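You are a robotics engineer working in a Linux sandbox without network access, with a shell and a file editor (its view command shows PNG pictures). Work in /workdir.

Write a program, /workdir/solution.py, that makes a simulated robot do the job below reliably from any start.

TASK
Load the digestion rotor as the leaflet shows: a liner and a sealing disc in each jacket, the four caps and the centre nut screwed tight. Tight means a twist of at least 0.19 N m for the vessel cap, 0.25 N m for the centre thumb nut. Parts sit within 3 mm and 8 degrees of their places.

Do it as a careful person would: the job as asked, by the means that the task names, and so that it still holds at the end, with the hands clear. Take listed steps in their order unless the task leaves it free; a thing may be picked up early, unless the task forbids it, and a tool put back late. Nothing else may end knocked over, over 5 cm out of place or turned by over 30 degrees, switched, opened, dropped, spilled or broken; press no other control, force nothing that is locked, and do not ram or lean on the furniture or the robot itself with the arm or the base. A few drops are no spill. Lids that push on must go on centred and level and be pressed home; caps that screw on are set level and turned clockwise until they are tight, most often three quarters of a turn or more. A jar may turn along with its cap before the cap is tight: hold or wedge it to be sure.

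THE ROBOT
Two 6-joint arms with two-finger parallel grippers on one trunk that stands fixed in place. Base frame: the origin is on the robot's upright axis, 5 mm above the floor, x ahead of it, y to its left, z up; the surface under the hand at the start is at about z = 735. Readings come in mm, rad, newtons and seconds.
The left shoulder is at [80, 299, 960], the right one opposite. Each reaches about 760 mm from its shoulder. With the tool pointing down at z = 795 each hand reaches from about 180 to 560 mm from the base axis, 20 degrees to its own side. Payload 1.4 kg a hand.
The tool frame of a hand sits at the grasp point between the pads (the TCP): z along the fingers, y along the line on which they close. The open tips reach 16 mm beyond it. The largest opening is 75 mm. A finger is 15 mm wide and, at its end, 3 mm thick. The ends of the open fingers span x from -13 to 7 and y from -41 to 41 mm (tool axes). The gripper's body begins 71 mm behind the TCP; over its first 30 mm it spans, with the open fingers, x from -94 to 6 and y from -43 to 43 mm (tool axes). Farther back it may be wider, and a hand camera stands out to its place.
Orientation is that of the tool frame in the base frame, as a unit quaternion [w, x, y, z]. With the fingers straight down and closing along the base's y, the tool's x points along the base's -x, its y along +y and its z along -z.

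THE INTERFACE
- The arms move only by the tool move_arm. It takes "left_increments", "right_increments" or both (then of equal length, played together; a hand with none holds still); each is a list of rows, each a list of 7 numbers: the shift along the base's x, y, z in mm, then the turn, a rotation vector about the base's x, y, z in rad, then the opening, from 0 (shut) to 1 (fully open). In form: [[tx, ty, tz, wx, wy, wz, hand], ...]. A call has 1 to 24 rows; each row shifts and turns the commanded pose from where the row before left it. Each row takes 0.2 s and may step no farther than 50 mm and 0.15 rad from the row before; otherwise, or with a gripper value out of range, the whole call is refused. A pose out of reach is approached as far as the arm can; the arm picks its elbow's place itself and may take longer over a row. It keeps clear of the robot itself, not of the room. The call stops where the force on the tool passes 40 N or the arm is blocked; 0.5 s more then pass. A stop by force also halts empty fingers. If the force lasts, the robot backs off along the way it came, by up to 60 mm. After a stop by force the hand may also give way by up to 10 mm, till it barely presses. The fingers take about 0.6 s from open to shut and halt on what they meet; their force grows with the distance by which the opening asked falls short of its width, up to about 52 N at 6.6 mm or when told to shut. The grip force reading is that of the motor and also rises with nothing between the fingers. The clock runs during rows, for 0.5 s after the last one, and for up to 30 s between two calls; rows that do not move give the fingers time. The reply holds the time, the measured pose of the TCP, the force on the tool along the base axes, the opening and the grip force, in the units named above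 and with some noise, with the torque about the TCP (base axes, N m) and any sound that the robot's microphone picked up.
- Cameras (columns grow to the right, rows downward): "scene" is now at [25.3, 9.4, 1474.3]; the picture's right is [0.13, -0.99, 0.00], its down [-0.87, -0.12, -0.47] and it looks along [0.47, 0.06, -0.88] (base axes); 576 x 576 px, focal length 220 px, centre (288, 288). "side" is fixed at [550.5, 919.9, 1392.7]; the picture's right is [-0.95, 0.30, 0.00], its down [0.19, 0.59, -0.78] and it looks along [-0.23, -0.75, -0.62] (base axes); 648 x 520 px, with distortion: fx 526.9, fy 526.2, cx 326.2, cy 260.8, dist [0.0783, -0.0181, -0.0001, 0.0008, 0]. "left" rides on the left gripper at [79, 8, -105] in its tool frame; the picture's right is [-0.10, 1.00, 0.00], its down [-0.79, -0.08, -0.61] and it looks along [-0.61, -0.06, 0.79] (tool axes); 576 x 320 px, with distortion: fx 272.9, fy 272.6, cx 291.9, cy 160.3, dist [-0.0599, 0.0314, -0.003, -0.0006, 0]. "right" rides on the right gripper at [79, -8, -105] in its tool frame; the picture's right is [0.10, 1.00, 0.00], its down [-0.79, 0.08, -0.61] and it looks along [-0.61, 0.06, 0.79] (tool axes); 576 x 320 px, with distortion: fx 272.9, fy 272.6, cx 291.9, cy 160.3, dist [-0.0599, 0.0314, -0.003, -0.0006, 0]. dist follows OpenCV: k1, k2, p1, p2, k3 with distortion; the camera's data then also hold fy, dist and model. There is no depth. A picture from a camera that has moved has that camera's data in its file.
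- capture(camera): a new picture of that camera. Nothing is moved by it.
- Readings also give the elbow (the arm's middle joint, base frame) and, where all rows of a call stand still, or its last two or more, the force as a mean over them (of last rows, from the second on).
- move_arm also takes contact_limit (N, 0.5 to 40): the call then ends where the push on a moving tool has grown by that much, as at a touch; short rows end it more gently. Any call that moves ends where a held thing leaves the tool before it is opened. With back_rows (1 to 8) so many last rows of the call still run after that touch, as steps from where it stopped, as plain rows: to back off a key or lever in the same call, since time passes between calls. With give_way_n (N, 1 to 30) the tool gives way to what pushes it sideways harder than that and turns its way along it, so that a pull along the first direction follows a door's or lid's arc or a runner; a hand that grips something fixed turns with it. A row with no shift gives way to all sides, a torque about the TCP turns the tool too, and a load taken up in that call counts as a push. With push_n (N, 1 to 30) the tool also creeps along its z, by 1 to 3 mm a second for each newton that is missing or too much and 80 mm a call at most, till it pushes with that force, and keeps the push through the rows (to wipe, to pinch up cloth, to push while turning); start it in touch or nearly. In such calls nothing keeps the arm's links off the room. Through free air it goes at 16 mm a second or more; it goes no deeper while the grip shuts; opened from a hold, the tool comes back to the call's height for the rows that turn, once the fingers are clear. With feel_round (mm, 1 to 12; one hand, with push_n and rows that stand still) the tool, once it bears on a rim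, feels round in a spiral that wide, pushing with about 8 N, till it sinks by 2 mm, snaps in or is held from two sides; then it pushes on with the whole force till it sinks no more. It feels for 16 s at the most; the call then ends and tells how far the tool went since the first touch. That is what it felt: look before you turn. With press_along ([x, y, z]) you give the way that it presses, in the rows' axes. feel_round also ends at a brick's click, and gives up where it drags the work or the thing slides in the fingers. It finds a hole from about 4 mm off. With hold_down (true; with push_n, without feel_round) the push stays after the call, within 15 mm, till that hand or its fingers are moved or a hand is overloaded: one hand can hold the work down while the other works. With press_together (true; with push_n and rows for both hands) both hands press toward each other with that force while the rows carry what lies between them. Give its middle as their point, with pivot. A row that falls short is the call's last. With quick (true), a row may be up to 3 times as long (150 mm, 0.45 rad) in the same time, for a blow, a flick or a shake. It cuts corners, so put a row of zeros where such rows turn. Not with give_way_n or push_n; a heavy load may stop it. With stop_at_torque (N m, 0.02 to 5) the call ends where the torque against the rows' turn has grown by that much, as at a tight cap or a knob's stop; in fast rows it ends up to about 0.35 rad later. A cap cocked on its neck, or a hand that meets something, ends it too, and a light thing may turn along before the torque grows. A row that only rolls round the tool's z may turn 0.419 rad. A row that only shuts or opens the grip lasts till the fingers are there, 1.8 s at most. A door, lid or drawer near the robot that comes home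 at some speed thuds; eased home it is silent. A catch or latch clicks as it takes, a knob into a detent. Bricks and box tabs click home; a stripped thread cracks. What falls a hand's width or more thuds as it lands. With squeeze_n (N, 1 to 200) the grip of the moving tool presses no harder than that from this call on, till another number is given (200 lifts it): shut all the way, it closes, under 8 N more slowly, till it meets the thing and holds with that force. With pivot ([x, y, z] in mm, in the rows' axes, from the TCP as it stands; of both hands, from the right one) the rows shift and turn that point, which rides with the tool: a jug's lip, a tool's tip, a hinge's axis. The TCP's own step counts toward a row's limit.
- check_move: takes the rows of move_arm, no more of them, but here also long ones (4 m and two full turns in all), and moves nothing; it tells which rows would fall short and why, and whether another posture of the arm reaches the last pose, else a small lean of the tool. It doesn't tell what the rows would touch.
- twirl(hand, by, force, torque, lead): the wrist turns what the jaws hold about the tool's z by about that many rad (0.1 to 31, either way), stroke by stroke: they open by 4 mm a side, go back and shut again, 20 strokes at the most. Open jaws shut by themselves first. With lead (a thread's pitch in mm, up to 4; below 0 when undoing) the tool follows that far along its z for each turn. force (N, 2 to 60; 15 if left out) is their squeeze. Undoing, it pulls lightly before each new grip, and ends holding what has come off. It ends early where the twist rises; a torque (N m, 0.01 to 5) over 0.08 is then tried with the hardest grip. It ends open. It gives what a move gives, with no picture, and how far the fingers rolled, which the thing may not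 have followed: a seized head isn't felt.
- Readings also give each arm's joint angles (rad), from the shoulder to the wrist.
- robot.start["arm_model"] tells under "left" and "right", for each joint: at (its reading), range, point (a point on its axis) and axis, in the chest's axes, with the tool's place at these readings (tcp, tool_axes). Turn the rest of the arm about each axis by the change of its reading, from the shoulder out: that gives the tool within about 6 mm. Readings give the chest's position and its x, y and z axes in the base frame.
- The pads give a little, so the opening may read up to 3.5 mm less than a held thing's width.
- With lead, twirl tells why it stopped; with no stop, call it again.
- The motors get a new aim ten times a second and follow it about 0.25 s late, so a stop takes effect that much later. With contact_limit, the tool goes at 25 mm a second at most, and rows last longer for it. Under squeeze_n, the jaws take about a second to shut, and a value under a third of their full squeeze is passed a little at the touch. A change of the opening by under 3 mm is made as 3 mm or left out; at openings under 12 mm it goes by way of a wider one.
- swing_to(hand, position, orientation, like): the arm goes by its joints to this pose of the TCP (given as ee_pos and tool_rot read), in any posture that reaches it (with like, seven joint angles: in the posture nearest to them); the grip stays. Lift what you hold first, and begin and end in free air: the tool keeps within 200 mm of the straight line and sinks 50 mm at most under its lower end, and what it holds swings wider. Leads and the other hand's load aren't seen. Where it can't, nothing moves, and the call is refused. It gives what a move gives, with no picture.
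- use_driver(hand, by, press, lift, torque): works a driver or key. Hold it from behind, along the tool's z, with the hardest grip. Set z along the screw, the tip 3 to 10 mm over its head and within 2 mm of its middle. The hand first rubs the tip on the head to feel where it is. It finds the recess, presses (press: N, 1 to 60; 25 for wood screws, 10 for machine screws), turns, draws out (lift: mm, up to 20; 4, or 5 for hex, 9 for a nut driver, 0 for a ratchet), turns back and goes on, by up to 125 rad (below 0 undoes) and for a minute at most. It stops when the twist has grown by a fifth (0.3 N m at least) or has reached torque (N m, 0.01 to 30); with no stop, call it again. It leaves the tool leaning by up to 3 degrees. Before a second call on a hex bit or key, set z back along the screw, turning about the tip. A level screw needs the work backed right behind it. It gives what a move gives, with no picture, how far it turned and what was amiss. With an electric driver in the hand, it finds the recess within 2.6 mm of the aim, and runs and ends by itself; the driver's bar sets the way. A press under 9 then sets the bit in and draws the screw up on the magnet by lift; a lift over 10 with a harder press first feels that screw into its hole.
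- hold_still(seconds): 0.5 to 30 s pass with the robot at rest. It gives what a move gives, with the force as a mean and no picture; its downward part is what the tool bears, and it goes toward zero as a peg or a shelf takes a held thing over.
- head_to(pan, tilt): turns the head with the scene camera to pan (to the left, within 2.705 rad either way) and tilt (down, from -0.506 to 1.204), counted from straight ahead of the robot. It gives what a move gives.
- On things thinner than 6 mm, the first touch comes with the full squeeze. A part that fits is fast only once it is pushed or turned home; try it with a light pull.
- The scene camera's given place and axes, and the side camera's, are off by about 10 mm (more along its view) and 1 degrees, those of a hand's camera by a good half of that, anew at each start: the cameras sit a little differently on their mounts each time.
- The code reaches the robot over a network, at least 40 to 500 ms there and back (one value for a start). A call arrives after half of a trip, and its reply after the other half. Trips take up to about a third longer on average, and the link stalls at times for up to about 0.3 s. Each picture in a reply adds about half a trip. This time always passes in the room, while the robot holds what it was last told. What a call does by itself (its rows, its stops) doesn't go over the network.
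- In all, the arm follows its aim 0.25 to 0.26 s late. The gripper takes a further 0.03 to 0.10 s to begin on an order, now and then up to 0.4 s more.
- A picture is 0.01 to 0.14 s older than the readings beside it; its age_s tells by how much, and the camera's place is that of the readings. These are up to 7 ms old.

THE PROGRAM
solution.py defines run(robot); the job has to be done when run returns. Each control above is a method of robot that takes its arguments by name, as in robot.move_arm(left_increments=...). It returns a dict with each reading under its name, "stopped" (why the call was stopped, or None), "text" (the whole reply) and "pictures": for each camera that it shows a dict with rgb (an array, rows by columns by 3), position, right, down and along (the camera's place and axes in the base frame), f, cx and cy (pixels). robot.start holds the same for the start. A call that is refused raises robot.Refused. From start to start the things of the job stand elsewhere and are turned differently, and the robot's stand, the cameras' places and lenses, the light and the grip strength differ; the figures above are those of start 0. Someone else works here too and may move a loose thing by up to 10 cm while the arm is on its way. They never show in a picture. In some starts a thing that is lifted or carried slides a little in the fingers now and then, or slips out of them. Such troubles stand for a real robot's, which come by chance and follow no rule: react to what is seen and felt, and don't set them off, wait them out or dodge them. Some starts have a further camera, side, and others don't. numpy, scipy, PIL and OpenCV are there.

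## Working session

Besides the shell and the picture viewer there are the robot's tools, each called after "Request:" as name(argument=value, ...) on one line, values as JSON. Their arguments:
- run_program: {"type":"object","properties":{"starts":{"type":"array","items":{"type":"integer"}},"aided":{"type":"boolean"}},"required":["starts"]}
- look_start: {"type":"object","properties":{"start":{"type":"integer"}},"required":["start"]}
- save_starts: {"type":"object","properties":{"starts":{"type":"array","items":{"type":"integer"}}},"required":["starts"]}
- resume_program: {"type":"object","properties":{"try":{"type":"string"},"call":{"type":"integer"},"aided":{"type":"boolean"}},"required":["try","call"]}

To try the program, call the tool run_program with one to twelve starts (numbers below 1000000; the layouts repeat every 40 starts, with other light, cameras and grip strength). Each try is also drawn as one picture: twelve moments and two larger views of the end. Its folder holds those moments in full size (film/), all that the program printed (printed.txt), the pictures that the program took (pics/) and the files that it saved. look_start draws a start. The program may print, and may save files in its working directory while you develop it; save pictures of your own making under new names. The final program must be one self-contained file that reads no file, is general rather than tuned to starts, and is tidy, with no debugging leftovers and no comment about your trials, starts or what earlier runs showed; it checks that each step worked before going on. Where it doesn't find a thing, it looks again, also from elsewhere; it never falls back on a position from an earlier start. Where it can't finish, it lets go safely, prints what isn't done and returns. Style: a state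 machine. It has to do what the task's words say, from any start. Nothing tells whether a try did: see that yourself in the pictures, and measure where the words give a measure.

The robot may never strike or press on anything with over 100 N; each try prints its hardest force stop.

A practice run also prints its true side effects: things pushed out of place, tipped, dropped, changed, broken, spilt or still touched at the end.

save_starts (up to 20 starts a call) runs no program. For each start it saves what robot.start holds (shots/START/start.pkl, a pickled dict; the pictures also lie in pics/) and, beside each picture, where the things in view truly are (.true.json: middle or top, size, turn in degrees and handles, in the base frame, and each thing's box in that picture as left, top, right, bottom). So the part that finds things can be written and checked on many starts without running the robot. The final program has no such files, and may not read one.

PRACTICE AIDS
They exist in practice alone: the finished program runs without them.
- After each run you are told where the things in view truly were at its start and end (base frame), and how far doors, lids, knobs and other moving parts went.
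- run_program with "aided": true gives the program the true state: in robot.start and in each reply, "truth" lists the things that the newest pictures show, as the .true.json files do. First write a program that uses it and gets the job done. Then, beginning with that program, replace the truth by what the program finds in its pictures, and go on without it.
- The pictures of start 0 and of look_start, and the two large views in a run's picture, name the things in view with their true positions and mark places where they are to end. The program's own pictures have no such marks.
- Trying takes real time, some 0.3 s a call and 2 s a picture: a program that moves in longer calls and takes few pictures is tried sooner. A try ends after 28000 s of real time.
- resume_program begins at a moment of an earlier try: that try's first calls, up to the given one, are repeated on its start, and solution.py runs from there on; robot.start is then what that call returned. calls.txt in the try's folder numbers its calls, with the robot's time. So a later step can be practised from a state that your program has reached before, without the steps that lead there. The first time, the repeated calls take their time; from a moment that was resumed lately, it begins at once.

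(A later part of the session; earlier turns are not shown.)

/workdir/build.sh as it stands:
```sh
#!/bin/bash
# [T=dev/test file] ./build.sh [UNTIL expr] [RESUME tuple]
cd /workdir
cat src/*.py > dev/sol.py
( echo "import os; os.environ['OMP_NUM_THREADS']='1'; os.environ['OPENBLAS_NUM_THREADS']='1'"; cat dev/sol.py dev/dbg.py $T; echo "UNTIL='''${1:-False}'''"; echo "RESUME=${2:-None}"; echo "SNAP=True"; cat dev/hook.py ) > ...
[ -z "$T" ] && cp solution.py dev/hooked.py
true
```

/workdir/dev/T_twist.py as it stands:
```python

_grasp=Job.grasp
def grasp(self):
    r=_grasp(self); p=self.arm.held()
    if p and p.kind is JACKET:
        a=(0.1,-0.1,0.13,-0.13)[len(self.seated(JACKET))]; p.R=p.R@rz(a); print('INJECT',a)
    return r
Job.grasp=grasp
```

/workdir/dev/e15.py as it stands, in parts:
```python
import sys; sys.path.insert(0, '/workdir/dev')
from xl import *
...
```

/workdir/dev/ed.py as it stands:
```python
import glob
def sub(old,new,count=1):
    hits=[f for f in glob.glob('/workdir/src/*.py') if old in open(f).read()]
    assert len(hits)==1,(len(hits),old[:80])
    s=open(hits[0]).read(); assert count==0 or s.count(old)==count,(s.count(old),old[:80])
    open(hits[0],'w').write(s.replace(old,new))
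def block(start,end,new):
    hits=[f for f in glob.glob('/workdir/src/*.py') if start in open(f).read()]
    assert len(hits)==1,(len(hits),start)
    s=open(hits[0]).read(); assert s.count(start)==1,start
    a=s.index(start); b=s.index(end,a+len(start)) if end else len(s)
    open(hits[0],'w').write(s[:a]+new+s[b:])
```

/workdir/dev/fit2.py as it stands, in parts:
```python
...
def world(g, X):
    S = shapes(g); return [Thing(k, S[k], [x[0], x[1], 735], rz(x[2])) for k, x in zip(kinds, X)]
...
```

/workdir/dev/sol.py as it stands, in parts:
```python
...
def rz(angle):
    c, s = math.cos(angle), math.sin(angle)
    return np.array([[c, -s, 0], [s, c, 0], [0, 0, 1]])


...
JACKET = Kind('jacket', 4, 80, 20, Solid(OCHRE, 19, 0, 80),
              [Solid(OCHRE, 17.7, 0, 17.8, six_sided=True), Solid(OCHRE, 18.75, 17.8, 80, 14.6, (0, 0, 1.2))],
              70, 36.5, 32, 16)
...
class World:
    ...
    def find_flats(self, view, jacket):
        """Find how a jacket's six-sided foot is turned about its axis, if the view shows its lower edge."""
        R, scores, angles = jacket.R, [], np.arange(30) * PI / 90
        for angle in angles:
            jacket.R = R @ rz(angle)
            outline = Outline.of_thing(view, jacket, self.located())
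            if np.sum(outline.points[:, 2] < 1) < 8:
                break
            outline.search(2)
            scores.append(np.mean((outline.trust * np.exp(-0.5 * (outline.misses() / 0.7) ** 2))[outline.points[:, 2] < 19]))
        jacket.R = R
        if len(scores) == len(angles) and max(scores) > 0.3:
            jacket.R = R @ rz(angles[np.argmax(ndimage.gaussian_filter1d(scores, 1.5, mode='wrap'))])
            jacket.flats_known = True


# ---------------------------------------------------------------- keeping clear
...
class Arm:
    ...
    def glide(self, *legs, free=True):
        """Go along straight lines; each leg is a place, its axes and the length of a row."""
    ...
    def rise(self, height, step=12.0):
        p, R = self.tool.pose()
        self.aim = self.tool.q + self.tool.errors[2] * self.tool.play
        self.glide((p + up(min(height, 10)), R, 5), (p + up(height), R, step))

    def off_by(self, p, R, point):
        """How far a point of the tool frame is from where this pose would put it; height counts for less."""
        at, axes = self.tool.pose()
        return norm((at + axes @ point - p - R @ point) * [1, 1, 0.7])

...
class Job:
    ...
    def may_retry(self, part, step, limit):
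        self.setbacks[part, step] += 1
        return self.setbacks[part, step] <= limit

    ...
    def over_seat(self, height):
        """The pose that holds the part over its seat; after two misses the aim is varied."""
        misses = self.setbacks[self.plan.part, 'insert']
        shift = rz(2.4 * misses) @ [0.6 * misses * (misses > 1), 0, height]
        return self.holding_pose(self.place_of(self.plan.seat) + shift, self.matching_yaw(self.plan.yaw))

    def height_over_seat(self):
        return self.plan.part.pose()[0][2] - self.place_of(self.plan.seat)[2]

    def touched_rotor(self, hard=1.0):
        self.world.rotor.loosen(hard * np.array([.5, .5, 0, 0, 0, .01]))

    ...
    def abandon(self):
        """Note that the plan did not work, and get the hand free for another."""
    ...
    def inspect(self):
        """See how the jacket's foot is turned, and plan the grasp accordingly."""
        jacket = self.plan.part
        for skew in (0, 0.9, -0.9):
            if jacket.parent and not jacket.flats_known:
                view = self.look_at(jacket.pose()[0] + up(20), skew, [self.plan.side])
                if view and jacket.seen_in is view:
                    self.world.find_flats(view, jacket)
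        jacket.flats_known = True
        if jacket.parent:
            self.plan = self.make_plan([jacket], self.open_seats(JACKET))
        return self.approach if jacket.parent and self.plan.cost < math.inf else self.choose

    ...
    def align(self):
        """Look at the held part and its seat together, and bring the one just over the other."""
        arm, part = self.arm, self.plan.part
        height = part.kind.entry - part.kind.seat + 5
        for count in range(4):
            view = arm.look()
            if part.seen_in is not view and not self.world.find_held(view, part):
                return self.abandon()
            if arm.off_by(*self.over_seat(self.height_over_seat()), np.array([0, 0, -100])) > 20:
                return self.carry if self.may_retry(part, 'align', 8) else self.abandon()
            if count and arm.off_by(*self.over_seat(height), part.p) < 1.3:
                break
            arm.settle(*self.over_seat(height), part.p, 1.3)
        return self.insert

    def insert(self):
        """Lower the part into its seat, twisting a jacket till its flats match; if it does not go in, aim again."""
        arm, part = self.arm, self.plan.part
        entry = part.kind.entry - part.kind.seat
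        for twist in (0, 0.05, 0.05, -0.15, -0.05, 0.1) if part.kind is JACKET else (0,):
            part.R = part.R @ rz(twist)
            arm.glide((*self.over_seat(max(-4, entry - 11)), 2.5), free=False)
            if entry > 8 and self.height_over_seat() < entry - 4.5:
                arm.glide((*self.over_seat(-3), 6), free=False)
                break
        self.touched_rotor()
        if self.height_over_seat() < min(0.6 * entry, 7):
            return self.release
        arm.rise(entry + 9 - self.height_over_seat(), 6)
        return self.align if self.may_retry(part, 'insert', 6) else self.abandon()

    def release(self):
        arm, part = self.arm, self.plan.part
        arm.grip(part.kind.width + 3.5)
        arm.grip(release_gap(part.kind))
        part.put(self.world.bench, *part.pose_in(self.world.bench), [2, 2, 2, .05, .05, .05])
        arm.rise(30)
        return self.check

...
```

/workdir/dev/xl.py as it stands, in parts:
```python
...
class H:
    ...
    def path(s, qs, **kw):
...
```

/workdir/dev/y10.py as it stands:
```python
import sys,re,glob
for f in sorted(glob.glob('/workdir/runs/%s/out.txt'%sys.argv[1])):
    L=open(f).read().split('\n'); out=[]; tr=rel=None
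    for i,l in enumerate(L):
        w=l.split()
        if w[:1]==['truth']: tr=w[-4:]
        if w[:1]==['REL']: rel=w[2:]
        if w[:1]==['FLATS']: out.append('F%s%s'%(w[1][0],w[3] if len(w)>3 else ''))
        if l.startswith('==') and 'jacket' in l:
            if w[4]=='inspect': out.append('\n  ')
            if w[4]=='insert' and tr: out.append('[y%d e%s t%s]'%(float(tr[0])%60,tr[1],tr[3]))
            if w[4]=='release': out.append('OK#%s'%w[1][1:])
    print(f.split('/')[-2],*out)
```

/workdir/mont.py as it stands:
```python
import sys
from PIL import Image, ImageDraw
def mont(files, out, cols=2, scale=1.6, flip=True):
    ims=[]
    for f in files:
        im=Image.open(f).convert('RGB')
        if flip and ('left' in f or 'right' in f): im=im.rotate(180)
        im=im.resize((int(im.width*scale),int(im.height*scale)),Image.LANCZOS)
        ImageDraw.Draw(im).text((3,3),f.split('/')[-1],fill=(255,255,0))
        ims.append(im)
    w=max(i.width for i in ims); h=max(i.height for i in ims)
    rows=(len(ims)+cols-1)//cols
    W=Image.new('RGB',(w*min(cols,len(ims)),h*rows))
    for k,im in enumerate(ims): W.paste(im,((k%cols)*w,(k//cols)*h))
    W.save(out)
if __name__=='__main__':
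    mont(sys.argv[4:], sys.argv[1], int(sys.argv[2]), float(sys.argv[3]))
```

Request:
run_program(starts=[97,84,116,3], aided=true)

```text
start 97: the program ran to its end; ended at 487 s after 335 calls; force stops 0; side effects: none; picture: runs/028_start97/film.png
truly, at the start (base frame, mm): pressure jacket middle [228.0, 206.0, 779.0], turned -48.0 degrees; sample liner middle [503.0, 506.0, 775.0], turned -160.0 degrees; sealing disc middle [218.0, 491.0, 748.0], turned -113.0 degrees; pressure jacket middle [200.0, 332.0, 779.0], turned -143.0 degrees; sample liner middle [542.0, 399.0, 775.0], turned -146.0 degrees; sealing disc middle [300.0, 38.0, 748.0], turned 13.0 degrees; pressure jacket middle [379.0, 600.0, 779.0], turned -103.0 degrees; sample liner middle [211.0, 368.0, 755.0], turned -88.0 degrees; sealing disc middle [275.0, 130.0, 748.0], turned 89.0 degrees; pressure jacket middle [278.0, 625.0, 779.0], turned -63.0 degrees; sample liner middle [274.0, 402.0, 775.0], turned 159.0 degrees; sealing disc middle [181.0, 271.0, 748.0], turned 7.0 degrees; rotor shield middle [484.0, -79.0, 751.0], turned -167.0 degrees; vessel cap middle [334.0, -103.0, 758.0], turned -133.0 degrees; vessel cap middle [380.0, -368.0, 758.0], turned 137.0 degrees; vessel cap middle [497.0, -242.0, 758.0], turned -81.0 degrees
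truly, at the end (base frame, mm): pressure jacket middle [449.0, 191.0, 795.0], turned -20.0 degrees; sample liner middle [503.0, 506.0, 775.0], turned -160.0 degrees; sealing disc middle [218.0, 491.0, 748.0], turned -113.0 degrees; pressure jacket middle [358.0, -213.0, 779.0], turned -84.0 degrees; sample liner middle [542.0, 399.0, 775.0], turned -146.0 degrees; sealing disc middle [300.0, 38.0, 748.0], turned 13.0 degrees; pressure jacket middle [459.0, 113.0, 795.0], turned 157.0 degrees; sample liner middle [211.0, 368.0, 755.0], turned -88.0 degrees; sealing disc middle [275.0, 130.0, 748.0], turned 89.0 degrees; pressure jacket middle [371.0, 180.0, 795.0], turned -144.0 degrees; sample liner middle [274.0, 402.0, 775.0], turned 159.0 degrees; sealing disc middle [181.0, 271.0, 748.0], turned 7.0 degrees; rotor shield middle [484.0, -79.0, 751.0], turned -167.0 degrees; vessel cap middle [334.0, -103.0, 758.0], turned -133.0 degrees; vessel cap middle [380.0, -368.0, 758.0], turned 137.0 degrees; vessel cap middle [497.0, -242.0, 758.0], turned -81.0 degrees
t487 w528 n335 [3, 0, 0, 0, 0, 0] 0 survey1 search1 choose5 inspec4 approa4 grasp4 carry4 align15 insert15 releas3 check3 set_do1

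start 84: the program ran to its end; ended at 404 s after 288 calls; force stops 0; side effects: none; picture: runs/028_start84/film.png
truly, at the start (base frame, mm): pressure jacket middle [303.0, 433.0, 779.0], turned 6.0 degrees; sample liner middle [522.0, 442.0, 775.0], turned -99.0 degrees; sealing disc middle [458.0, 168.0, 748.0], turned -117.0 degrees; pressure jacket middle [417.0, 413.0, 779.0], turned 76.0 degrees; sample liner middle [342.0, 265.0, 775.0], turned -74.0 degrees; sealing disc middle [399.0, 226.0, 748.0], turned 78.0 degrees; pressure jacket middle [273.0, 238.0, 779.0], turned -72.0 degrees; sample liner middle [299.0, 333.0, 775.0], turned -150.0 degrees; sealing disc middle [385.0, -189.0, 748.0], turned 31.0 degrees; pressure jacket middle [619.0, 225.0, 779.0], turned -70.0 degrees; sample liner middle [609.0, 63.0, 775.0], turned -89.0 degrees; sealing disc middle [267.0, -294.0, 748.0], turned -2.0 degrees; rotor shield middle [513.0, -255.0, 751.0], turned -173.0 degrees; vessel cap middle [539.0, -409.0, 758.0], turned -165.0 degrees; vessel cap middle [300.0, -162.0, 758.0], turned -166.0 degrees; vessel cap middle [428.0, -457.0, 758.0], turned -91.0 degrees
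truly, at the end (base frame, mm): pressure jacket middle [493.0, 35.0, 795.0], turned -37.0 degrees; sample liner middle [522.0, 442.0, 775.0], turned -99.0 degrees; sealing disc middle [458.0, 168.0, 748.0], turned -117.0 degrees; pressure jacket middle [415.0, 45.0, 795.0], turned 21.0 degrees; sample liner middle [342.0, 265.0, 775.0], turned -74.0 degrees; sealing disc middle [399.0, 226.0, 748.0], turned 78.0 degrees; pressure jacket middle [405.0, -32.0, 795.0], turned -100.0 degrees; sample liner middle [299.0, 333.0, 775.0], turned -150.0 degrees; sealing disc middle [385.0, -189.0, 748.0], turned 31.0 degrees; pressure jacket middle [482.0, -42.0, 795.0], turned 144.0 degrees; sample liner middle [609.0, 63.0, 775.0], turned -89.0 degrees; sealing disc middle [267.0, -294.0, 748.0], turned -2.0 degrees; rotor shield middle [513.0, -255.0, 751.0], turned -173.0 degrees; vessel cap middle [539.0, -409.0, 758.0], turned -165.0 degrees; vessel cap middle [300.0, -162.0, 758.0], turned -166.0 degrees; vessel cap middle [428.0, -457.0, 758.0], turned -91.0 degrees
t403 w382 n288 [4, 0, 0, 0, 0, 0] 0 survey1 search2 choose7 inspec3 approa5 grasp5 carry4 align11 insert11 releas4 check4 set_do1

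start 116: the program ran to its end; ended at 234 s after 153 calls; force stops 0; side effects: none; picture: runs/028_start116/film.png
truly, at the start (base frame, mm): pressure jacket middle [263.0, 627.0, 779.0], turned 2.0 degrees; sample liner middle [606.0, 389.0, 775.0], turned -174.0 degrees; sealing disc middle [254.0, 290.0, 748.0], turned -121.0 degrees; pressure jacket middle [320.0, 405.0, 779.0], turned -156.0 degrees; sample liner middle [596.0, 463.0, 775.0], turned 22.0 degrees; sealing disc middle [291.0, 507.0, 748.0], turned 131.0 degrees; pressure jacket middle [355.0, 520.0, 779.0], turned 168.0 degrees; sample liner middle [564.0, 718.0, 775.0], turned -160.0 degrees; sealing disc middle [415.0, 362.0, 748.0], turned -63.0 degrees; pressure jacket middle [316.0, 302.0, 779.0], turned -151.0 degrees; sample liner middle [225.0, 461.0, 775.0], turned -56.0 degrees; sealing disc middle [340.0, 199.0, 748.0], turned 38.0 degrees; rotor shield middle [543.0, 6.0, 751.0], turned 103.0 degrees; vessel cap middle [769.0, -43.0, 758.0], turned -68.0 degrees; vessel cap middle [314.0, 116.0, 758.0], turned 65.0 degrees; vessel cap middle [371.0, 19.0, 758.0], turned -138.0 degrees
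truly, at the end (base frame, mm): pressure jacket middle [527.0, 269.0, 795.0], turned -18.0 degrees; sample liner middle [606.0, 389.0, 775.0], turned -174.0 degrees; sealing disc middle [254.0, 290.0, 748.0], turned -121.0 degrees; pressure jacket middle [543.0, 193.0, 795.0], turned 160.0 degrees; sample liner middle [596.0, 463.0, 775.0], turned 22.0 degrees; sealing disc middle [291.0, 507.0, 748.0], turned 131.0 degrees; pressure jacket middle [451.0, 253.0, 795.0], turned 104.0 degrees; sample liner middle [564.0, 718.0, 775.0], turned -160.0 degrees; sealing disc middle [415.0, 362.0, 748.0], turned -63.0 degrees; pressure jacket middle [467.0, 176.0, 795.0], turned -78.0 degrees; sample liner middle [225.0, 461.0, 775.0], turned -56.0 degrees; sealing disc middle [340.0, 199.0, 748.0], turned 38.0 degrees; rotor shield middle [543.0, 6.0, 751.0], turned 103.0 degrees; vessel cap middle [769.0, -43.0, 758.0], turned -68.0 degrees; vessel cap middle [314.0, 116.0, 758.0], turned 65.0 degrees; vessel cap middle [371.0, 19.0, 758.0], turned -138.0 degrees
t234 w231 n153 [4, 0, 0, 0, 0, 0] 0 survey1 search1 choose5 inspec4 approa4 grasp4 carry4 align6 insert6 releas4 check4

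start 3: the program ran to its end; ended at 392 s after 307 calls; force stops 0; side effects: none; picture: runs/028_start3/film.png
truly, at the start (base frame, mm): pressure jacket middle [383.0, 478.0, 787.0], turned -60.0 degrees; sample liner middle [584.0, 286.0, 783.0], turned 92.0 degrees; sealing disc middle [237.0, 412.0, 756.0], turned 82.0 degrees; pressure jacket middle [438.0, 280.0, 787.0], turned 20.0 degrees; sample liner middle [291.0, 330.0, 783.0], turned -148.0 degrees; sealing disc middle [295.0, 85.0, 756.0], turned -42.0 degrees; pressure jacket middle [333.0, 409.0, 787.0], turned -82.0 degrees; sample liner middle [378.0, 593.0, 783.0], turned 75.0 degrees; sealing disc middle [365.0, -26.0, 756.0], turned -130.0 degrees; pressure jacket middle [371.0, 270.0, 787.0], turned -114.0 degrees; sample liner middle [415.0, 363.0, 783.0], turned 126.0 degrees; sealing disc middle [336.0, 175.0, 756.0], turned -165.0 degrees; rotor shield middle [509.0, -54.0, 759.0], turned -86.0 degrees; vessel cap middle [712.0, 10.0, 766.0], turned 148.0 degrees; vessel cap middle [717.0, -153.0, 766.0], turned 43.0 degrees; vessel cap middle [641.0, -271.0, 766.0], turned 124.0 degrees
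truly, at the end (base frame, mm): pressure jacket middle [440.0, 173.0, 803.0], turned -145.0 degrees; sample liner middle [584.0, 286.0, 783.0], turned 92.0 degrees; sealing disc middle [237.0, 412.0, 756.0], turned 82.0 degrees; pressure jacket middle [518.0, 181.0, 803.0], turned -23.0 degrees; sample liner middle [291.0, 330.0, 783.0], turned -148.0 degrees; sealing disc middle [295.0, 85.0, 756.0], turned -42.0 degrees; pressure jacket middle [526.0, 104.0, 803.0], turned -83.0 degrees; sample liner middle [378.0, 593.0, 783.0], turned 75.0 degrees; sealing disc middle [365.0, -26.0, 756.0], turned -130.0 degrees; pressure jacket middle [449.0, 95.0, 803.0], turned -143.0 degrees; sample liner middle [415.0, 363.0, 783.0], turned 126.0 degrees; sealing disc middle [336.0, 175.0, 756.0], turned -165.0 degrees; rotor shield middle [509.0, -54.0, 759.0], turned -86.0 degrees; vessel cap middle [712.0, 10.0, 766.0], turned 148.0 degrees; vessel cap middle [717.0, -153.0, 766.0], turned 43.0 degrees; vessel cap middle [641.0, -271.0, 766.0], turned 124.0 degrees
t392 w421 n307 [4, 0, 0, 0, 0, 0] 0 survey1 search3 choose9 inspec6 approa5 grasp5 carry5 align20 insert20 set_do1 releas4 check4
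```

```bash
cd /workdir; python dev/y10.py '028*'; grep -n "INJECT" -A45 runs/028_start3/out.txt | head -70 | cut -c1-170
```

```text
028_start116 
   FT0.9 FT0.7 [y37 e-4.1 t0] [y37 e-3.8 t0] [y40 e-1.0 t0] OK#66 
   FT-0.2 FT0.2 [y45 e3.4 t0] OK#89 
   FT0.4 FT0.6 [y36 e-4.9 t0] OK#122 
   FT-1.6 FT-0.4 [y48 e6.6 t0] OK#149
028_start3 
   FT-2.8 FT-2.7 [y29 e-6.5 t1] [y33 e-3.3 t1] [y33 e-3.0 t1] [y33 e-3.1 t1] [y33 e-3.0 t1] [y33 e-3.3 t1] [y33 e-3.4 t1] 
   FT-1.7 FT1.8 [y33 e-3.0 t1] [y33 e-3.1 t1] OK#133 
   FT-1.4 FT-1.4 [y41 e4.8 t0] [y40 e3.8 t1] [y40 e3.8 t1] [y39 e2.8 t1] OK#192 
   FF0.8 FF0.8 FF0.7 FT0.6 [y31 e-5.1 t1] [y32 e-4.0 t1] [y32 e-4.2 t1] [y33 e-3.3 t1] OK#255 
   
   FT-2.4 FT-0.9 [y42 e5.2 t0] [y41 e4.6 t1] [y40 e3.7 t1] OK#303
028_start84 
   FT2.0 FT1.5 [y21 e-0.4 t0] OK#94 
   FT1.6 FT1.6 [y29 e7.1 t1] [y28 e6.3 t0] [y27 e5.5 t0] OK#145 
   FT2.5 FT2.6 [y18 e-2.2 t1] [y20 e-0.6 t1] OK#185 FT1.6 FT2.3 [y27 e6.0 t1] [y27 e6.1 t1] [y27 e6.1 t1] [y26 e5.0 t1] [y27 e5.7 t1] OK#284
028_start97 
   FT0.5 FT0.1 [y33 e-5.2 t1] OK#101 
   FT-1.5 FT-1.6 [y42 e3.2 t0] [y42 e3.3 t0] [y41 e2.0 t1] [y41 e2.3 t0] OK#144 
   FF1.0 FF1.2 FT1.1 FT1.2 [y34 e-4.2 t0] [y34 e-3.9 t0] [y34 e-3.9 t0] OK#199 
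   FF-27.6 FF-27.4 FF-27.6 FT-27.9 [y17 e-21.1 t1] [y17 e-21.3 t0] [y17 e-21.2 t0] [y17 e-21.3 t0] [y17 e-21.2 t0] [y17 e-21.3 t0] [y17 e-21.5 t0]
41:INJECT 0.1
42-== #27 t60 w49 carry jacket 4 [437.2 280.2 778.2] left cost 0.1 tilt 0.40 yaw 0.13 
43-     #28 move l n12 t63 p [438.5 178.2 876.8] e [-1.   2.3 -1.4] [ 6  2  1  4 -2  4] F [0 0 1] Tz 0.05 gap 36.4
44-== #28 t63 w52 align jacket 4 [440.9 177.2 795.1] left cost 0.1 tilt 0.40 yaw -0.79 
45-   #29 look left cpu0.2 bench 742.8 rotor [484.7 138.3] 1.674 r85 s95 j79 d66 l83 n81
46-      held [-1.9 -0.2  2.1] lean 0.7 sup 0.80
47-      truth [439.0, 178.0, 839.0] [-2.6  0.7  4.7] yaw -31.0 -6.7 tilt 0
48-     #30 move l n4 t65 p [436.2 176.6 858.4] e [-2.1  2.5 -3.9] [ 4  6  6  1  1 -1] F [ 0 -1  0] Tz -0.01 gap 36.4
49-     #31 move l n1 t66 p [436.7 176.8 859. ] e [-2.2  1.8 -4.1] [ 2  7  5  1  1 -3] F [-3  0 -4] Tz 0.07 gap 36.4
50-     #32 move l n1 t67 p [436.9 175.1 859.9] e [-1.6  0.8 -3.2] [0 6 2 1 1 1] F [-1  0 -4] Tz -0.02 gap 36.4
51-     #33 move l n1 t68 p [438.6 175.9 861.7] e [ 0.1  1.8 -1.4] [4 3 0 0 1 1] F [-5  1 -4] Tz -0.02 gap 36.4
52-   #34 look left cpu0.2 bench 742.5 rotor [484.7 138.2] 1.675 r85 s93 j70 d71 l78 n87
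53-      held [-1.9 -0.3  2.3] lean 0.6 sup 0.70
54-      truth [438.0, 174.0, 824.0] [-3.3  0.8  5.5] yaw -31.0 -6.5 tilt 1
55-== #34 t68 w59 insert jacket 4 [440.9 173.3 778.5] left cost 0.1 tilt 0.40 yaw -0.79 
56-     #35 move l n7 t70 p [439.6 175.4 853.2] e [1.2 0.7 6.8] [  1 -10 -15  23   2  -1] F [1 1 6] Tz -0.01 gap 36.4
57-     #36 move l n3 t72 p [439.8 176.1 853.6] e [ 0.3 -1.2  7. ] [ -2 -16  -6  11   4  25] F [-3  1  4] Tz 0.13 gap 36.4
58-     #37 move l n4 t73 p [439.9 175.9 853.9] e [ 0.2 -1.6  7.2] [  0 -14  -9  15  -5  18] F [-8  1  2] Tz 0.14 gap 36.4
59-     #38 move l n9 t76 p [439. 174. 853.] e [ 0.9 -0.5  6.6] [  0 -15  -6  12  -3  -3] F [4 0 2] Tz -0.06 gap 36.4
60-     #39 move l n2 t77 p [439.2 175.  852.1] e [ 1.   0.4 13.6] [  3 -28 -18  36  -1   5] F [ 0  1 10] Tz 0.03 gap 36.4
61-     #40 move l n3 t78 p [437.9 175.2 866.2] e [-1.4  0.2 -0.7] [0 0 3 2 0 0] F [ 0  0 -4] Tz 0.01 gap 36.4
62-== #40 t78 w71 align jacket 4 [441.3 171.9 782.7] left cost 0.1 tilt 0.40 yaw -0.79 
63-   #41 look left cpu0.2 bench 742.5 rotor [484.8 138.3] 1.676 r82 s94 j72 d68 l83 n80
64-      held [-1.9 -0.3  2.3] lean 0.3 sup 0.72
65-      truth [438.0, 174.0, 828.0] [-3.1  0.9  5.3] yaw -27.0 -3.3 tilt 1
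66-     #42 move l n1 t79 p [438.9 175.5 863.8] e [0.3 0.3 1.1] [ 0 -1 -3  4  2  2] F [-3  1  1] Tz -0.04 gap 36.4
67-     #43 move l n1 t80 p [439.1 177.  862.9] e [-0.2 -0.4  0.3] [-1 -3  3 -3  1  2] F [ 0  0 -1] Tz 0.01 gap 36.4
68-   #44 look left cpu0.2 bench 742.5 rotor [484.4 138.2] 1.677 r83 s89 j72 d72 l84 n83
69-      held [-1.8 -0.3  2.2] lean 0.0 sup 0.72
70-      truth [439.0, 174.0, 825.0] [-2.6  0.7  5.4] yaw -27.0 -3.3 tilt 1
71-== #44 t80 w75 insert jacket 4 [441.6 173.3 779.6] left cost 0.1 tilt 0.40 yaw -0.79 
72-     #45 move l n7 t82 p [438.8 174.9 852.4] e [-0.1 -1.4  6. ] [ -2 -12  -9  17  -3   1] F [0 1 5] Tz -0.02 gap 36.4
73-     #46 move l n2 t84 p [439.  175.4 852. ] e [ 0.6  0.6 13.6] [  3 -25 -24  45  -3   0] F [-1  2  9] Tz 0.04 gap 36.4
74-     #47 move l n3 t85 p [438.1 174.7 866.7] e [-1.1 -0.6 -0.5] [-1 -2  5 -3 -2  1] F [ 0  0 -3] Tz -0.04 gap 36.4
75-== #47 t85 w81 align jacket 4 [440.7 171.2 783. ] left cost 0.1 tilt 0.40 yaw -0.79 
76-   #48 look left cpu0.2 bench 742.5 rotor [484.3 137.8] 1.676 r84 s91 j71 d69 l81 n78
77-      held [-1.9 -0.3  2.2] lean 0.5 sup 0.71
78-      truth [439.0, 173.0, 828.0] [-2.2  1.2  5.1] yaw -28.0 -4.0 tilt 2
79-     #49 move l n1 t86 p [437.2 172.8 862.2] e [-1.1  0.5 -0.3] [ 1  1  0  6 -3 -3] F [-4  3  1] Tz -0.06 gap 36.4
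80-     #50 move l n1 t87 p [437.5 173.4 862.5] e [-0.6  0.9  0. ] [ 3  0 -1  4 -2 -1] F [-1  0 -2] Tz -0.05 gap 36.4
81-   #51 look left cpu0.2 bench 742.3 rotor [484.3 138.4] 1.677 r83 s90 j69 d66 l70 n80
82-      held [-1.8 -0.3  2.2] lean 0.4 sup 0.70
83-      truth [438.0, 172.0, 824.0] [-2.3  0.5  5.2] yaw -28.0 -3.9 tilt 1
84-     #52 move l n1 t88 p [437.8 173.9 862.6] e [-0.8  0.4 -0.5] [ 1  3 -4  8 -2 -2] F [ 1  0 -2] Tz 0.02 gap 36.1
85-     #53 move l n1 t89 p [438.5 173.5 862.7] e [-0.1 -0.3 -0.4] [ 0  3 -3  3 -2 -1] F [ 5 -1 -1] Tz -0.02 gap 36.1
86-   #54 look left cpu0.2 bench 742.3 rotor [484.5 138.7] 1.677 r82 s89 j72 d68 l77 n80
--
192:INJECT 0.1
193-== #112 t160 w170 carry jacket 2 [384.5 480.4 780.5] left cost 0.1 tilt 0.40 yaw 0.79 
194-     #113 move l n19 t165 p [438.8 177.6 877.4] e [-1.5  2.7 -0.6] [ 7 -3  7  1 -2  2] F [2 0 1] Tz 0.05 gap 36.1
195-== #113 t165 w175 align jacket 2 [439.9 176.7 796.5] left cost 0.1 tilt 0.40 yaw -0.75 
196-   #114 look left cpu0.1 bench 742.8 rotor [484.5 138.4] 1.678 r87 s95 j81 j93 l88 n81
197-      held [-1.6 -0.3  1.1] lean 0.7 sup 0.82
198-      truth [439.0, 178.0, 840.0] [-2.2  0.9  4.9] yaw -147.0 -3.3 tilt 0
199-     #115 move l n4 t167 p [437.4 177.5 860.5] e [-1.4  3.7 -1.1] [ 8  1  1  9 -2 -5] F [-2  1  1] Tz -0.01 gap 36.1
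200-     #116 move l n1 t168 p [437.5 175.7 860.9] e [-1.3  1.6 -0.8] [ 3  1  1  6  0 -3] F [-6  1 -2] Tz 0.0 gap 36.1
201-     #117 move l n1 t168 p [439.1 175.1 861.4] e [ 0.1  1.1 -0.7] [ 3  1  1 -1 -1 -3] F [ 1  1 -1] Tz -0.03 gap 36.1
202-   #118 look left cpu0.1 bench 742.9 rotor [484.5 138.5] 1.679 r84 s94 j76 j95 l77 n88
203-      held [-1.4 -0.3  1. ] lean 0.6 sup 0.77
204-      truth [439.0, 175.0, 824.0] [-2.4  0.4  5. ] yaw -147.0 -3.2 tilt 0
205-     #119 move l n1 t170 p [439.2 175.1 860.6] e [ 0.2  1.4 -1.8] [ 4  7 -4  4 -1 -1] F [ 6 -1 -2] Tz 0.0 gap 36.1
206-     #120 move l n1 t170 p [438.3 174.3 861.9] e [-0.6  0.6 -0.5] [ 1  0  1  2  0 -1] F [ 6  0 -2] Tz -0.07 gap 36.1
207-   #121 look left cpu0.2 bench 742.9 rotor [484.3 138.4] 1.679 r84 s92 j74 j91 l80 n88
208-      held [-1.5 -0.3  1.1] lean 0.2 sup 0.74
209-      truth [438.0, 174.0, 824.0] [-2.6  0.5  4.6] yaw -147.0 -3.0 tilt 1
210-== #121 t170 w183 insert jacket 2 [440.5 173.5 779.4] left cost 0.1 tilt 0.40 yaw -0.75 
211-     #122 move l n7 t173 p [439.9 174.8 851.7] e [1.3 1.  5.9] [  4  -9 -13  19  -2   3] F [0 0 6] Tz -0.03 gap 36.1
212-     #123 move l n2 t174 p [439.6 173.5 851.4] e [ 0.9 -0.3 13.5] [  0 -24 -25  44   1   3] F [ 2  1 12] Tz -0.03 gap 36.1
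213-     #124 move l n3 t175 p [439.5 174.1 865.2] e [-0.4  0.6 -1.3] [ 2  1  4 -4 -2  0] F [ 0  0 -3] Tz -0.01 gap 36.1
214-== #124 t175 w188 align jacket 2 [442.1 172.8 782.6] left cost 0.1 tilt 0.40 yaw -0.75 
```

```bash
cd /workdir; cat > /tmp/e2.py <<'E'
import sys; sys.path.insert(0,'/workdir/dev')
from ed import *
block("    def insert(self):","    def release(self):",'''    def insert(self):
        """Lower the part into its seat, twisting a jacket till its flats match; if it does not go in, aim again."""
        arm, part = self.arm, self.plan.part
        entry, keyed = part.kind.entry - part.kind.seat, part.kind is JACKET
        home = min(0.6 * entry, 7)
        arm.glide((*self.over_seat(max(-4, entry - 11)), 2.5), free=False)
        if keyed or entry > 8 and self.height_over_seat() < entry - 4.5:
            arm.glide((*self.over_seat(-3), 6), free=False)
        for twist in (0.05, 0.05, 0.05, -0.2, -0.05, -0.05, 0.15):
            if keyed and self.height_over_seat() > home:
                part.R = part.R @ rz(twist)
                arm.glide((*self.over_seat(-3), 6), free=False)
        self.touched_rotor()
        if self.height_over_seat() < home:
            return self.release
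        arm.rise(entry + 9 - self.height_over_seat(), 6)
        return self.align if self.may_retry(part, 'insert', 3 * part.flats_known if keyed else 6) else self.abandon()

''')
sub("""        jacket.flats_known = True
        if jacket.parent:
""","""        if jacket.parent:
""")
sub("""            if arm.off_by(*self.over_seat(self.height_over_seat()), np.array([0, 0, -100])) > 20:
""","""            if part.kind is JACKET and not part.flats_known:
                self.world.find_flats(view, part)
            if arm.off_by(*self.over_seat(self.height_over_seat()), np.array([-50, 0, -100])) > 20:
""")
E
python /tmp/e2.py; T=dev/T_twist.py ./build.sh "len(self.seated(JACKET))==4 or spy.n>330"; python dev/sm.py '028*' | cut -c1-600; grep -n "== " runs/028_start97/out.txt | head -5
```

```text
028_start116  SEARCH14 J21:gcaiaiair J J J129:gcair
028_start3  SEARCH14 J21:gcaiaiaiaiaiaiai[down] J104:gcaiair J140:gcaiaiaiair SEARCH197 J206:gcaiaiaiair SEARCH263 J268:gcaiaiair
028_start84  SEARCH14 J J101:gcaiaiair SEARCH150 J157:gcaiair J190:g[down] J204:gcaiaiaiaiair
028_start97  SEARCH14 J J108:gcaiaiaiair J155:gcaiaiair J210:gcaiaiaiaiaiaiai[down]
1:== #0 t0 w0 survey
17:== #14 t40 w29 search
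83:== #67 t138 w101 choose
85:== #68 t138 w105 inspect jacket 2 [260.4 629.7 738. ] left cost 1.0 tilt 0.40 yaw 1.05 
92:== #72 t152 w114 approach jacket 2 [260.3 629.9 737.9] left cost 0.1 tilt 0.50 yaw 0.79 
```

Request:
run_program(starts=[97,84,3], aided=true)

```text
start 97: the program ran to its end; ended at 383 s after 237 calls; force stops 0; side effects: none; picture: runs/029_start97/film.png
truly, at the start (base frame, mm): pressure jacket middle [228.0, 206.0, 779.0], turned -48.0 degrees; sample liner middle [503.0, 506.0, 775.0], turned -160.0 degrees; sealing disc middle [218.0, 491.0, 748.0], turned -113.0 degrees; pressure jacket middle [200.0, 332.0, 779.0], turned -143.0 degrees; sample liner middle [542.0, 399.0, 775.0], turned -146.0 degrees; sealing disc middle [300.0, 38.0, 748.0], turned 13.0 degrees; pressure jacket middle [379.0, 600.0, 779.0], turned -103.0 degrees; sample liner middle [211.0, 368.0, 755.0], turned -88.0 degrees; sealing disc middle [275.0, 130.0, 748.0], turned 89.0 degrees; pressure jacket middle [278.0, 625.0, 779.0], turned -63.0 degrees; sample liner middle [274.0, 402.0, 775.0], turned 159.0 degrees; sealing disc middle [181.0, 271.0, 748.0], turned 7.0 degrees; rotor shield middle [484.0, -79.0, 751.0], turned -167.0 degrees; vessel cap middle [334.0, -103.0, 758.0], turned -133.0 degrees; vessel cap middle [380.0, -368.0, 758.0], turned 137.0 degrees; vessel cap middle [497.0, -242.0, 758.0], turned -81.0 degrees
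truly, at the end (base frame, mm): pressure jacket middle [449.0, 190.0, 795.0], turned -23.0 degrees; sample liner middle [503.0, 506.0, 775.0], turned -160.0 degrees; sealing disc middle [218.0, 491.0, 748.0], turned -113.0 degrees; pressure jacket middle [382.0, 103.0, 795.0], turned -22.0 degrees; sample liner middle [542.0, 399.0, 775.0], turned -146.0 degrees; sealing disc middle [300.0, 38.0, 748.0], turned 13.0 degrees; pressure jacket middle [459.0, 114.0, 795.0], turned 159.0 degrees; sample liner middle [211.0, 368.0, 755.0], turned -88.0 degrees; sealing disc middle [275.0, 130.0, 748.0], turned 89.0 degrees; pressure jacket middle [371.0, 180.0, 795.0], turned -143.0 degrees; sample liner middle [274.0, 402.0, 775.0], turned 159.0 degrees; sealing disc middle [181.0, 271.0, 748.0], turned 7.0 degrees; rotor shield middle [484.0, -79.0, 751.0], turned -167.0 degrees; vessel cap middle [334.0, -103.0, 758.0], turned -133.0 degrees; vessel cap middle [380.0, -368.0, 758.0], turned 137.0 degrees; vessel cap middle [497.0, -242.0, 758.0], turned -81.0 degrees
t383 w381 n237 [4, 0, 0, 0, 0, 0] 0 survey1 search1 choose6 inspec5 approa5 grasp5 carry5 align5 insert5 releas4 check4 set_do1

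start 84: the program ran to its end; ended at 334 s after 201 calls; force stops 0; side effects: none; picture: runs/029_start84/film.png
truly, at the start (base frame, mm): pressure jacket middle [303.0, 433.0, 779.0], turned 6.0 degrees; sample liner middle [522.0, 442.0, 775.0], turned -99.0 degrees; sealing disc middle [458.0, 168.0, 748.0], turned -117.0 degrees; pressure jacket middle [417.0, 413.0, 779.0], turned 76.0 degrees; sample liner middle [342.0, 265.0, 775.0], turned -74.0 degrees; sealing disc middle [399.0, 226.0, 748.0], turned 78.0 degrees; pressure jacket middle [273.0, 238.0, 779.0], turned -72.0 degrees; sample liner middle [299.0, 333.0, 775.0], turned -150.0 degrees; sealing disc middle [385.0, -189.0, 748.0], turned 31.0 degrees; pressure jacket middle [619.0, 225.0, 779.0], turned -70.0 degrees; sample liner middle [609.0, 63.0, 775.0], turned -89.0 degrees; sealing disc middle [267.0, -294.0, 748.0], turned -2.0 degrees; rotor shield middle [513.0, -255.0, 751.0], turned -173.0 degrees; vessel cap middle [539.0, -409.0, 758.0], turned -165.0 degrees; vessel cap middle [300.0, -162.0, 758.0], turned -166.0 degrees; vessel cap middle [428.0, -457.0, 758.0], turned -91.0 degrees
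truly, at the end (base frame, mm): pressure jacket middle [405.0, -32.0, 795.0], turned -157.0 degrees; sample liner middle [522.0, 442.0, 775.0], turned -99.0 degrees; sealing disc middle [458.0, 168.0, 748.0], turned -117.0 degrees; pressure jacket middle [415.0, 45.0, 795.0], turned 24.0 degrees; sample liner middle [342.0, 265.0, 775.0], turned -74.0 degrees; sealing disc middle [399.0, 226.0, 748.0], turned 78.0 degrees; pressure jacket middle [492.0, 35.0, 795.0], turned -38.0 degrees; sample liner middle [299.0, 333.0, 775.0], turned -150.0 degrees; sealing disc middle [385.0, -189.0, 748.0], turned 31.0 degrees; pressure jacket middle [483.0, -43.0, 795.0], turned 143.0 degrees; sample liner middle [609.0, 63.0, 775.0], turned -89.0 degrees; sealing disc middle [267.0, -294.0, 748.0], turned -2.0 degrees; rotor shield middle [513.0, -255.0, 751.0], turned -173.0 degrees; vessel cap middle [539.0, -409.0, 758.0], turned -165.0 degrees; vessel cap middle [300.0, -162.0, 758.0], turned -166.0 degrees; vessel cap middle [428.0, -457.0, 758.0], turned -91.0 degrees
t334 w312 n201 [4, 0, 0, 0, 0, 0] 0 survey1 search2 choose7 inspec3 approa5 grasp5 carry4 align4 insert4 releas4 check4 set_do1

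start 3: the program ran to its end; ended at 254 s after 170 calls; force stops 0; side effects: none; picture: runs/029_start3/film.png
truly, at the start (base frame, mm): pressure jacket middle [383.0, 478.0, 787.0], turned -60.0 degrees; sample liner middle [584.0, 286.0, 783.0], turned 92.0 degrees; sealing disc middle [237.0, 412.0, 756.0], turned 82.0 degrees; pressure jacket middle [438.0, 280.0, 787.0], turned 20.0 degrees; sample liner middle [291.0, 330.0, 783.0], turned -148.0 degrees; sealing disc middle [295.0, 85.0, 756.0], turned -42.0 degrees; pressure jacket middle [333.0, 409.0, 787.0], turned -82.0 degrees; sample liner middle [378.0, 593.0, 783.0], turned 75.0 degrees; sealing disc middle [365.0, -26.0, 756.0], turned -130.0 degrees; pressure jacket middle [371.0, 270.0, 787.0], turned -114.0 degrees; sample liner middle [415.0, 363.0, 783.0], turned 126.0 degrees; sealing disc middle [336.0, 175.0, 756.0], turned -165.0 degrees; rotor shield middle [509.0, -54.0, 759.0], turned -86.0 degrees; vessel cap middle [712.0, 10.0, 766.0], turned 148.0 degrees; vessel cap middle [717.0, -153.0, 766.0], turned 43.0 degrees; vessel cap middle [641.0, -271.0, 766.0], turned 124.0 degrees
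truly, at the end (base frame, mm): pressure jacket middle [440.0, 173.0, 803.0], turned -144.0 degrees; sample liner middle [584.0, 286.0, 783.0], turned 92.0 degrees; sealing disc middle [237.0, 412.0, 756.0], turned 82.0 degrees; pressure jacket middle [518.0, 181.0, 803.0], turned 36.0 degrees; sample liner middle [291.0, 330.0, 783.0], turned -148.0 degrees; sealing disc middle [295.0, 85.0, 756.0], turned -42.0 degrees; pressure jacket middle [526.0, 104.0, 803.0], turned -84.0 degrees; sample liner middle [378.0, 593.0, 783.0], turned 75.0 degrees; sealing disc middle [365.0, -26.0, 756.0], turned -130.0 degrees; pressure jacket middle [449.0, 95.0, 803.0], turned -142.0 degrees; sample liner middle [415.0, 363.0, 783.0], turned 126.0 degrees; sealing disc middle [336.0, 175.0, 756.0], turned -165.0 degrees; rotor shield middle [509.0, -54.0, 759.0], turned -86.0 degrees; vessel cap middle [712.0, 10.0, 766.0], turned 148.0 degrees; vessel cap middle [717.0, -153.0, 766.0], turned 43.0 degrees; vessel cap middle [641.0, -271.0, 766.0], turned 124.0 degrees
t254 w258 n170 [4, 0, 0, 0, 0, 0] 0 survey1 search2 choose7 inspec5 approa5 grasp5 carry5 align5 insert5 releas4 check4 set_do1
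```

```bash
cd /workdir; python dev/y10.py '029*';  python dev/sm.py '029*' | cut -c1-600; grep -n "GONE" runs/02[89]*/out.txt | cut -c1-220
```

```text
029_start3 
   FT1.6 FT0.9 [y32 e-3.6 t0] OK#39 
   FT-2.0 FT-2.2 [y39 e2.8 t1] OK#68 
   FF-26.6 FF-26.5 FF-26.6 FF-25.3 FF26.7 FF26.7 FF25.7 [y2 e25.7 t1] 
   FT1.1 FT1.1 [y30 e-6.3 t0] OK#141 
   FT-1.6 FT-0.2 [y41 e4.7 t0] OK#166
029_start84 
   FT1.8 FT1.7 [y18 e-2.7 t0] OK#89 
   FT1.0 FT1.4 [y27 e5.8 t0] OK#115 
   FT1.8 FT1.4 [y16 e-5.4 t0] OK#150 FT2.0 FT3.5 [y31 e9.7 t1] OK#197
029_start97 
   FT-0.1 FT-0.4 [y33 e-5.3 t1] OK#95 
   FT-0.8 FT-1.1 [y42 e3.8 t0] OK#124 
   FF1.2 FF1.1 FT1.1 FT1.2 [y33 e-4.9 t0] OK#153 
   FF24.9 FF24.8 FF24.4 FF24.5 FF-29.4 FF-29.2 FF-28.4 [y10 e-28.4 t0] 
   FT-3.3 FT-1.8 [y42 e4.1 t1] OK#233
029_start3  SEARCH14 J J J79:gcai[down] SEARCH114 J J148:gcair
029_start84  SEARCH14 J J J J155:g[down] SEARCH170 J178:gcair
029_start97  SEARCH14 J J J J164:gcai[down] J204:gcair
runs/028_start3/out.txt:253:   #144 look left cpu0.2 bench 743.1 rotor [484.5 137.7] 1.674 r80 s90 j89 d96 d73 !l[418. 365.] GONE l
runs/028_start3/out.txt:495:   #262 look left cpu0.2 bench 741.7 rotor [485.5 137.9] 1.677 r86 j81 j93 l97 l88 l99 !j[336. 411.] GONE j
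runs/028_start84/out.txt:38:   #32 look left cpu0.1 bench 730.9 rotor [451.8  -6.7] -1.715 j100 j97 !n[191. 475.] GONE n
runs/028_start84/out.txt:247:   #150 look scene cpu0.2 bench 738.7 rotor [450.3  -7.7] -1.721 r93 s96 j89 j91 c99 c100 c100 c100 d100 d100 d98 d100 n100 !l[535. 435.] GONE l
runs/029_start3/out.txt:204:   #114 look scene cpu0.2 bench 742.5 rotor [484.1 137. ] 1.672 s100 c100 c100 c99 d99 d99 l77 n100 !c[712.   7.] GONE c
runs/029_start3/out.txt:208:   #116 look scene cpu0.3 bench 742.4 rotor [484.3 137.1] 1.673 r78 s98 j73 j96 j86 c100 c100 c99 d98 d99 d99 d98 l99 l98 l99 l99 n100 !j[336. 411.] GONE j
runs/029_start84/out.txt:38:   #32 look left cpu0.1 bench 733.0 rotor [449.5  -7.6] -1.720 j97 j99 !n[190. 474.] GONE n
runs/029_start84/out.txt:273:   #165 look left cpu0.2 bench 738.4 rotor [448.4  -9.7] -1.727 r91 j93 j91 j88 d71 !n[ 190. -277.] GONE n
runs/029_start84/out.txt:290:   #174 look left cpu0.1 bench 738.4 rotor [449.1  -9.7] -1.727 !n[194. 473.] GONE n
```

```bash
cd /workdir; sed -n 200,216p runs/029_start3/out.txt | cut -c1-200; grep -n "found\|== \|GONE" runs/029_start84/out.txt | head -40 | cut -c1-170; python mont.py v/a.png 2 0.9 runs/029_start3/v0114.jpg runs/029_start3/v0116.jpg
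```

```text
     #112 move l n6 t173 p [355.1  47.4 870.7] e [ 1.4 -1.   1.7] [  0  -7   5 -11   0  -1] F [ 0  1 -3] Tz 0.01 gap 56.7
   #113 look left cpu0.2 bench 742.4 rotor [484. 137.] 1.673 r80 s94 j70 j83 j89 c100 d77 n82
      truth [354.0, 47.0, 787.0] [-0.6  0.7  4.6] yaw -135.0 18.1 tilt 0
== #113 t173 w170 choose
   #114 look scene cpu0.2 bench 742.5 rotor [484.1 137. ] 1.672 s100 c100 c100 c99 d99 d99 l77 n100 !c[712.   7.] GONE c
      truth [354.0, 47.0, 787.0] [-0.7  0.6  4.6] yaw -135.0 18.1 tilt 0
== #114 t173 w171 search jacket 3 [354.7  46.4 742.4] left cost 4.4 tilt 0.30 yaw -0.35 
     #115 move l n21 t179 p [ 231.7  512.5 1062.2] e [ 2.1 -1.1  3.5] [-13  -6  -7   0  10   7] F [ 0  0 -1] Tz 0.05 gap 56.7
   #116 look scene cpu0.3 bench 742.4 rotor [484.3 137.1] 1.673 r78 s98 j73 j96 j86 c100 c100 c99 d98 d99 d99 d98 l99 l98 l99 l99 n100 !j[336. 411.] GONE j
      truth [354.0, 47.0, 787.0] [-0.8  0.8  4.6] yaw -135.0 17.3 tilt 0
      found jacket[373. 272.  -0.] s0.94 lean0 cap[712.   7.  -0.] s1.00 lean0 missing [] cpu0.1
== #116 t179 w175 choose
   #117 look scene cpu0.3 bench 742.4 rotor [484.4 137.2] 1.673 r76 s98 j95 j71 j98 j81 c100 c100 c100 c100 d94 d100 d99 d98 l99 l98 l100 l99 n100
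      truth [354.0, 47.0, 787.0] [-0.9  0.8  4.6] yaw -135.0 16.5 tilt 0
== #117 t179 w178 inspect jacket 3 [354.9  46.1 742.4] left cost 1.1 tilt 0.30 yaw -1.44 
     #118 move l n18 t187 p [301.3  78.2 903.5] e [0.7 0.9 1. ] [  6  -2  -1   3  -7 -10] F [-1  3  0] Tz -0.06 gap 74.6
   #119 look left cpu0.2 bench 742.6 rotor [484.6 137. ] 1.671 r84 s99 j93 j87 j93 d88
1:== #0 t0 w0 survey
5:      found shield[ 513. -260.   -0.] s0.99 lean0 jacket[271. 242.  -0.] s0.96 lean0 jacket[418. 420.  -0.] s0.98 lean0 jacket[302. 441.  -0.] s0.96 lean0 jacket[624. 2
17:== #14 t36 w26 search
20:      found missing [] cpu0.0
29:      found centre nut[ 808. -588.   -0.] s0.86 lean0 missing [] cpu0.1
36:      found centre nut[189. 475.  19.] s0.92 lean90 missing [] cpu0.2
38:   #32 look left cpu0.1 bench 733.0 rotor [449.5  -7.6] -1.720 j97 j99 !n[190. 474.] GONE n
41:      found missing ['centre nut'] cpu0.0
44:      found missing ['centre nut'] cpu0.0
47:      found missing ['centre nut'] cpu0.0
50:      found missing ['centre nut'] cpu0.1
53:      found missing ['centre nut'] cpu0.3
56:      found missing ['centre nut'] cpu0.1
61:      found missing ['centre nut'] cpu0.2
64:      found missing ['centre nut'] cpu0.5
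67:      found missing ['centre nut'] cpu0.4
70:      found missing ['centre nut'] cpu0.4
73:      found missing ['centre nut'] cpu0.2
76:      found missing ['centre nut'] cpu1.3
79:      found missing ['centre nut'] cpu0.9
85:      found missing ['centre nut'] cpu0.5
88:      found centre nut[ 188. -277.   19.] s0.68 lean90 missing [] cpu0.2
89:== #67 t135 w103 choose
91:== #68 t135 w106 inspect jacket 2 [426.  408.1 738.9] left cost 0.0 tilt 0.40 yaw 0.26 
97:== #71 t145 w115 approach jacket 2 [425.7 407.4 738.6] left cost 0.1 tilt 0.50 yaw 0.13 
101:== #73 t148 w117 grasp jacket 2 [425.7 407.2 738.7] left cost 0.1 tilt 0.50 yaw 0.13 
109:== #77 t154 w122 carry jacket 2 [421.  407.6 775.1] left cost 0.1 tilt 0.50 yaw 0.13 
111:== #78 t158 w125 align jacket 2 [413.2  38.9 789.9] left cost 0.1 tilt 0.50 yaw -0.89 
120:== #82 t160 w129 insert jacket 2 [415.   36.3 774.1] left cost 0.1 tilt 0.50 yaw -0.89 
128:== #89 t170 w140 release jacket 2 [417.1  34.5 754.4] left cost 0.1 tilt 0.50 yaw -0.89 
132:== #92 t174 w143 check jacket 2 [418.1  33.8 754.4] left cost 0.1 tilt 0.50 yaw -0.89 
136:== #93 t174 w144 choose
139:== #94 t174 w147 inspect jacket 3 [314.3 429.3 738.9] left cost 0.3 tilt 0.40 yaw 0.39 
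144:== #96 t181 w152 approach jacket 3 [314.2 429.3 738.9] left cost 0.5 tilt 0.30 yaw 0.79 
148:== #98 t184 w155 grasp jacket 3 [314.1 429.4 738.9] left cost 0.5 tilt 0.30 yaw 0.79 
156:== #102 t190 w161 carry jacket 3 [311.9 427.4 777.7] left cost 0.5 tilt 0.30 yaw 0.79 
159:== #104 t199 w170 align jacket 3 [405.5 -42.3 793.9] left cost 0.5 tilt 0.30 yaw -1.97 
177:== #112 t204 w177 insert jacket 3 [403.8 -41.5 775. ] left cost 0.5 tilt 0.30 yaw -1.97 
181:== #115 t208 w183 release jacket 3 [402.2 -43.2 760.3] left cost 0.5 tilt 0.30 yaw -1.97 
185:== #118 t212 w186 check jacket 3 [403.3 -42.4 759.5] left cost 0.5 tilt 0.30 yaw -1.97 
```

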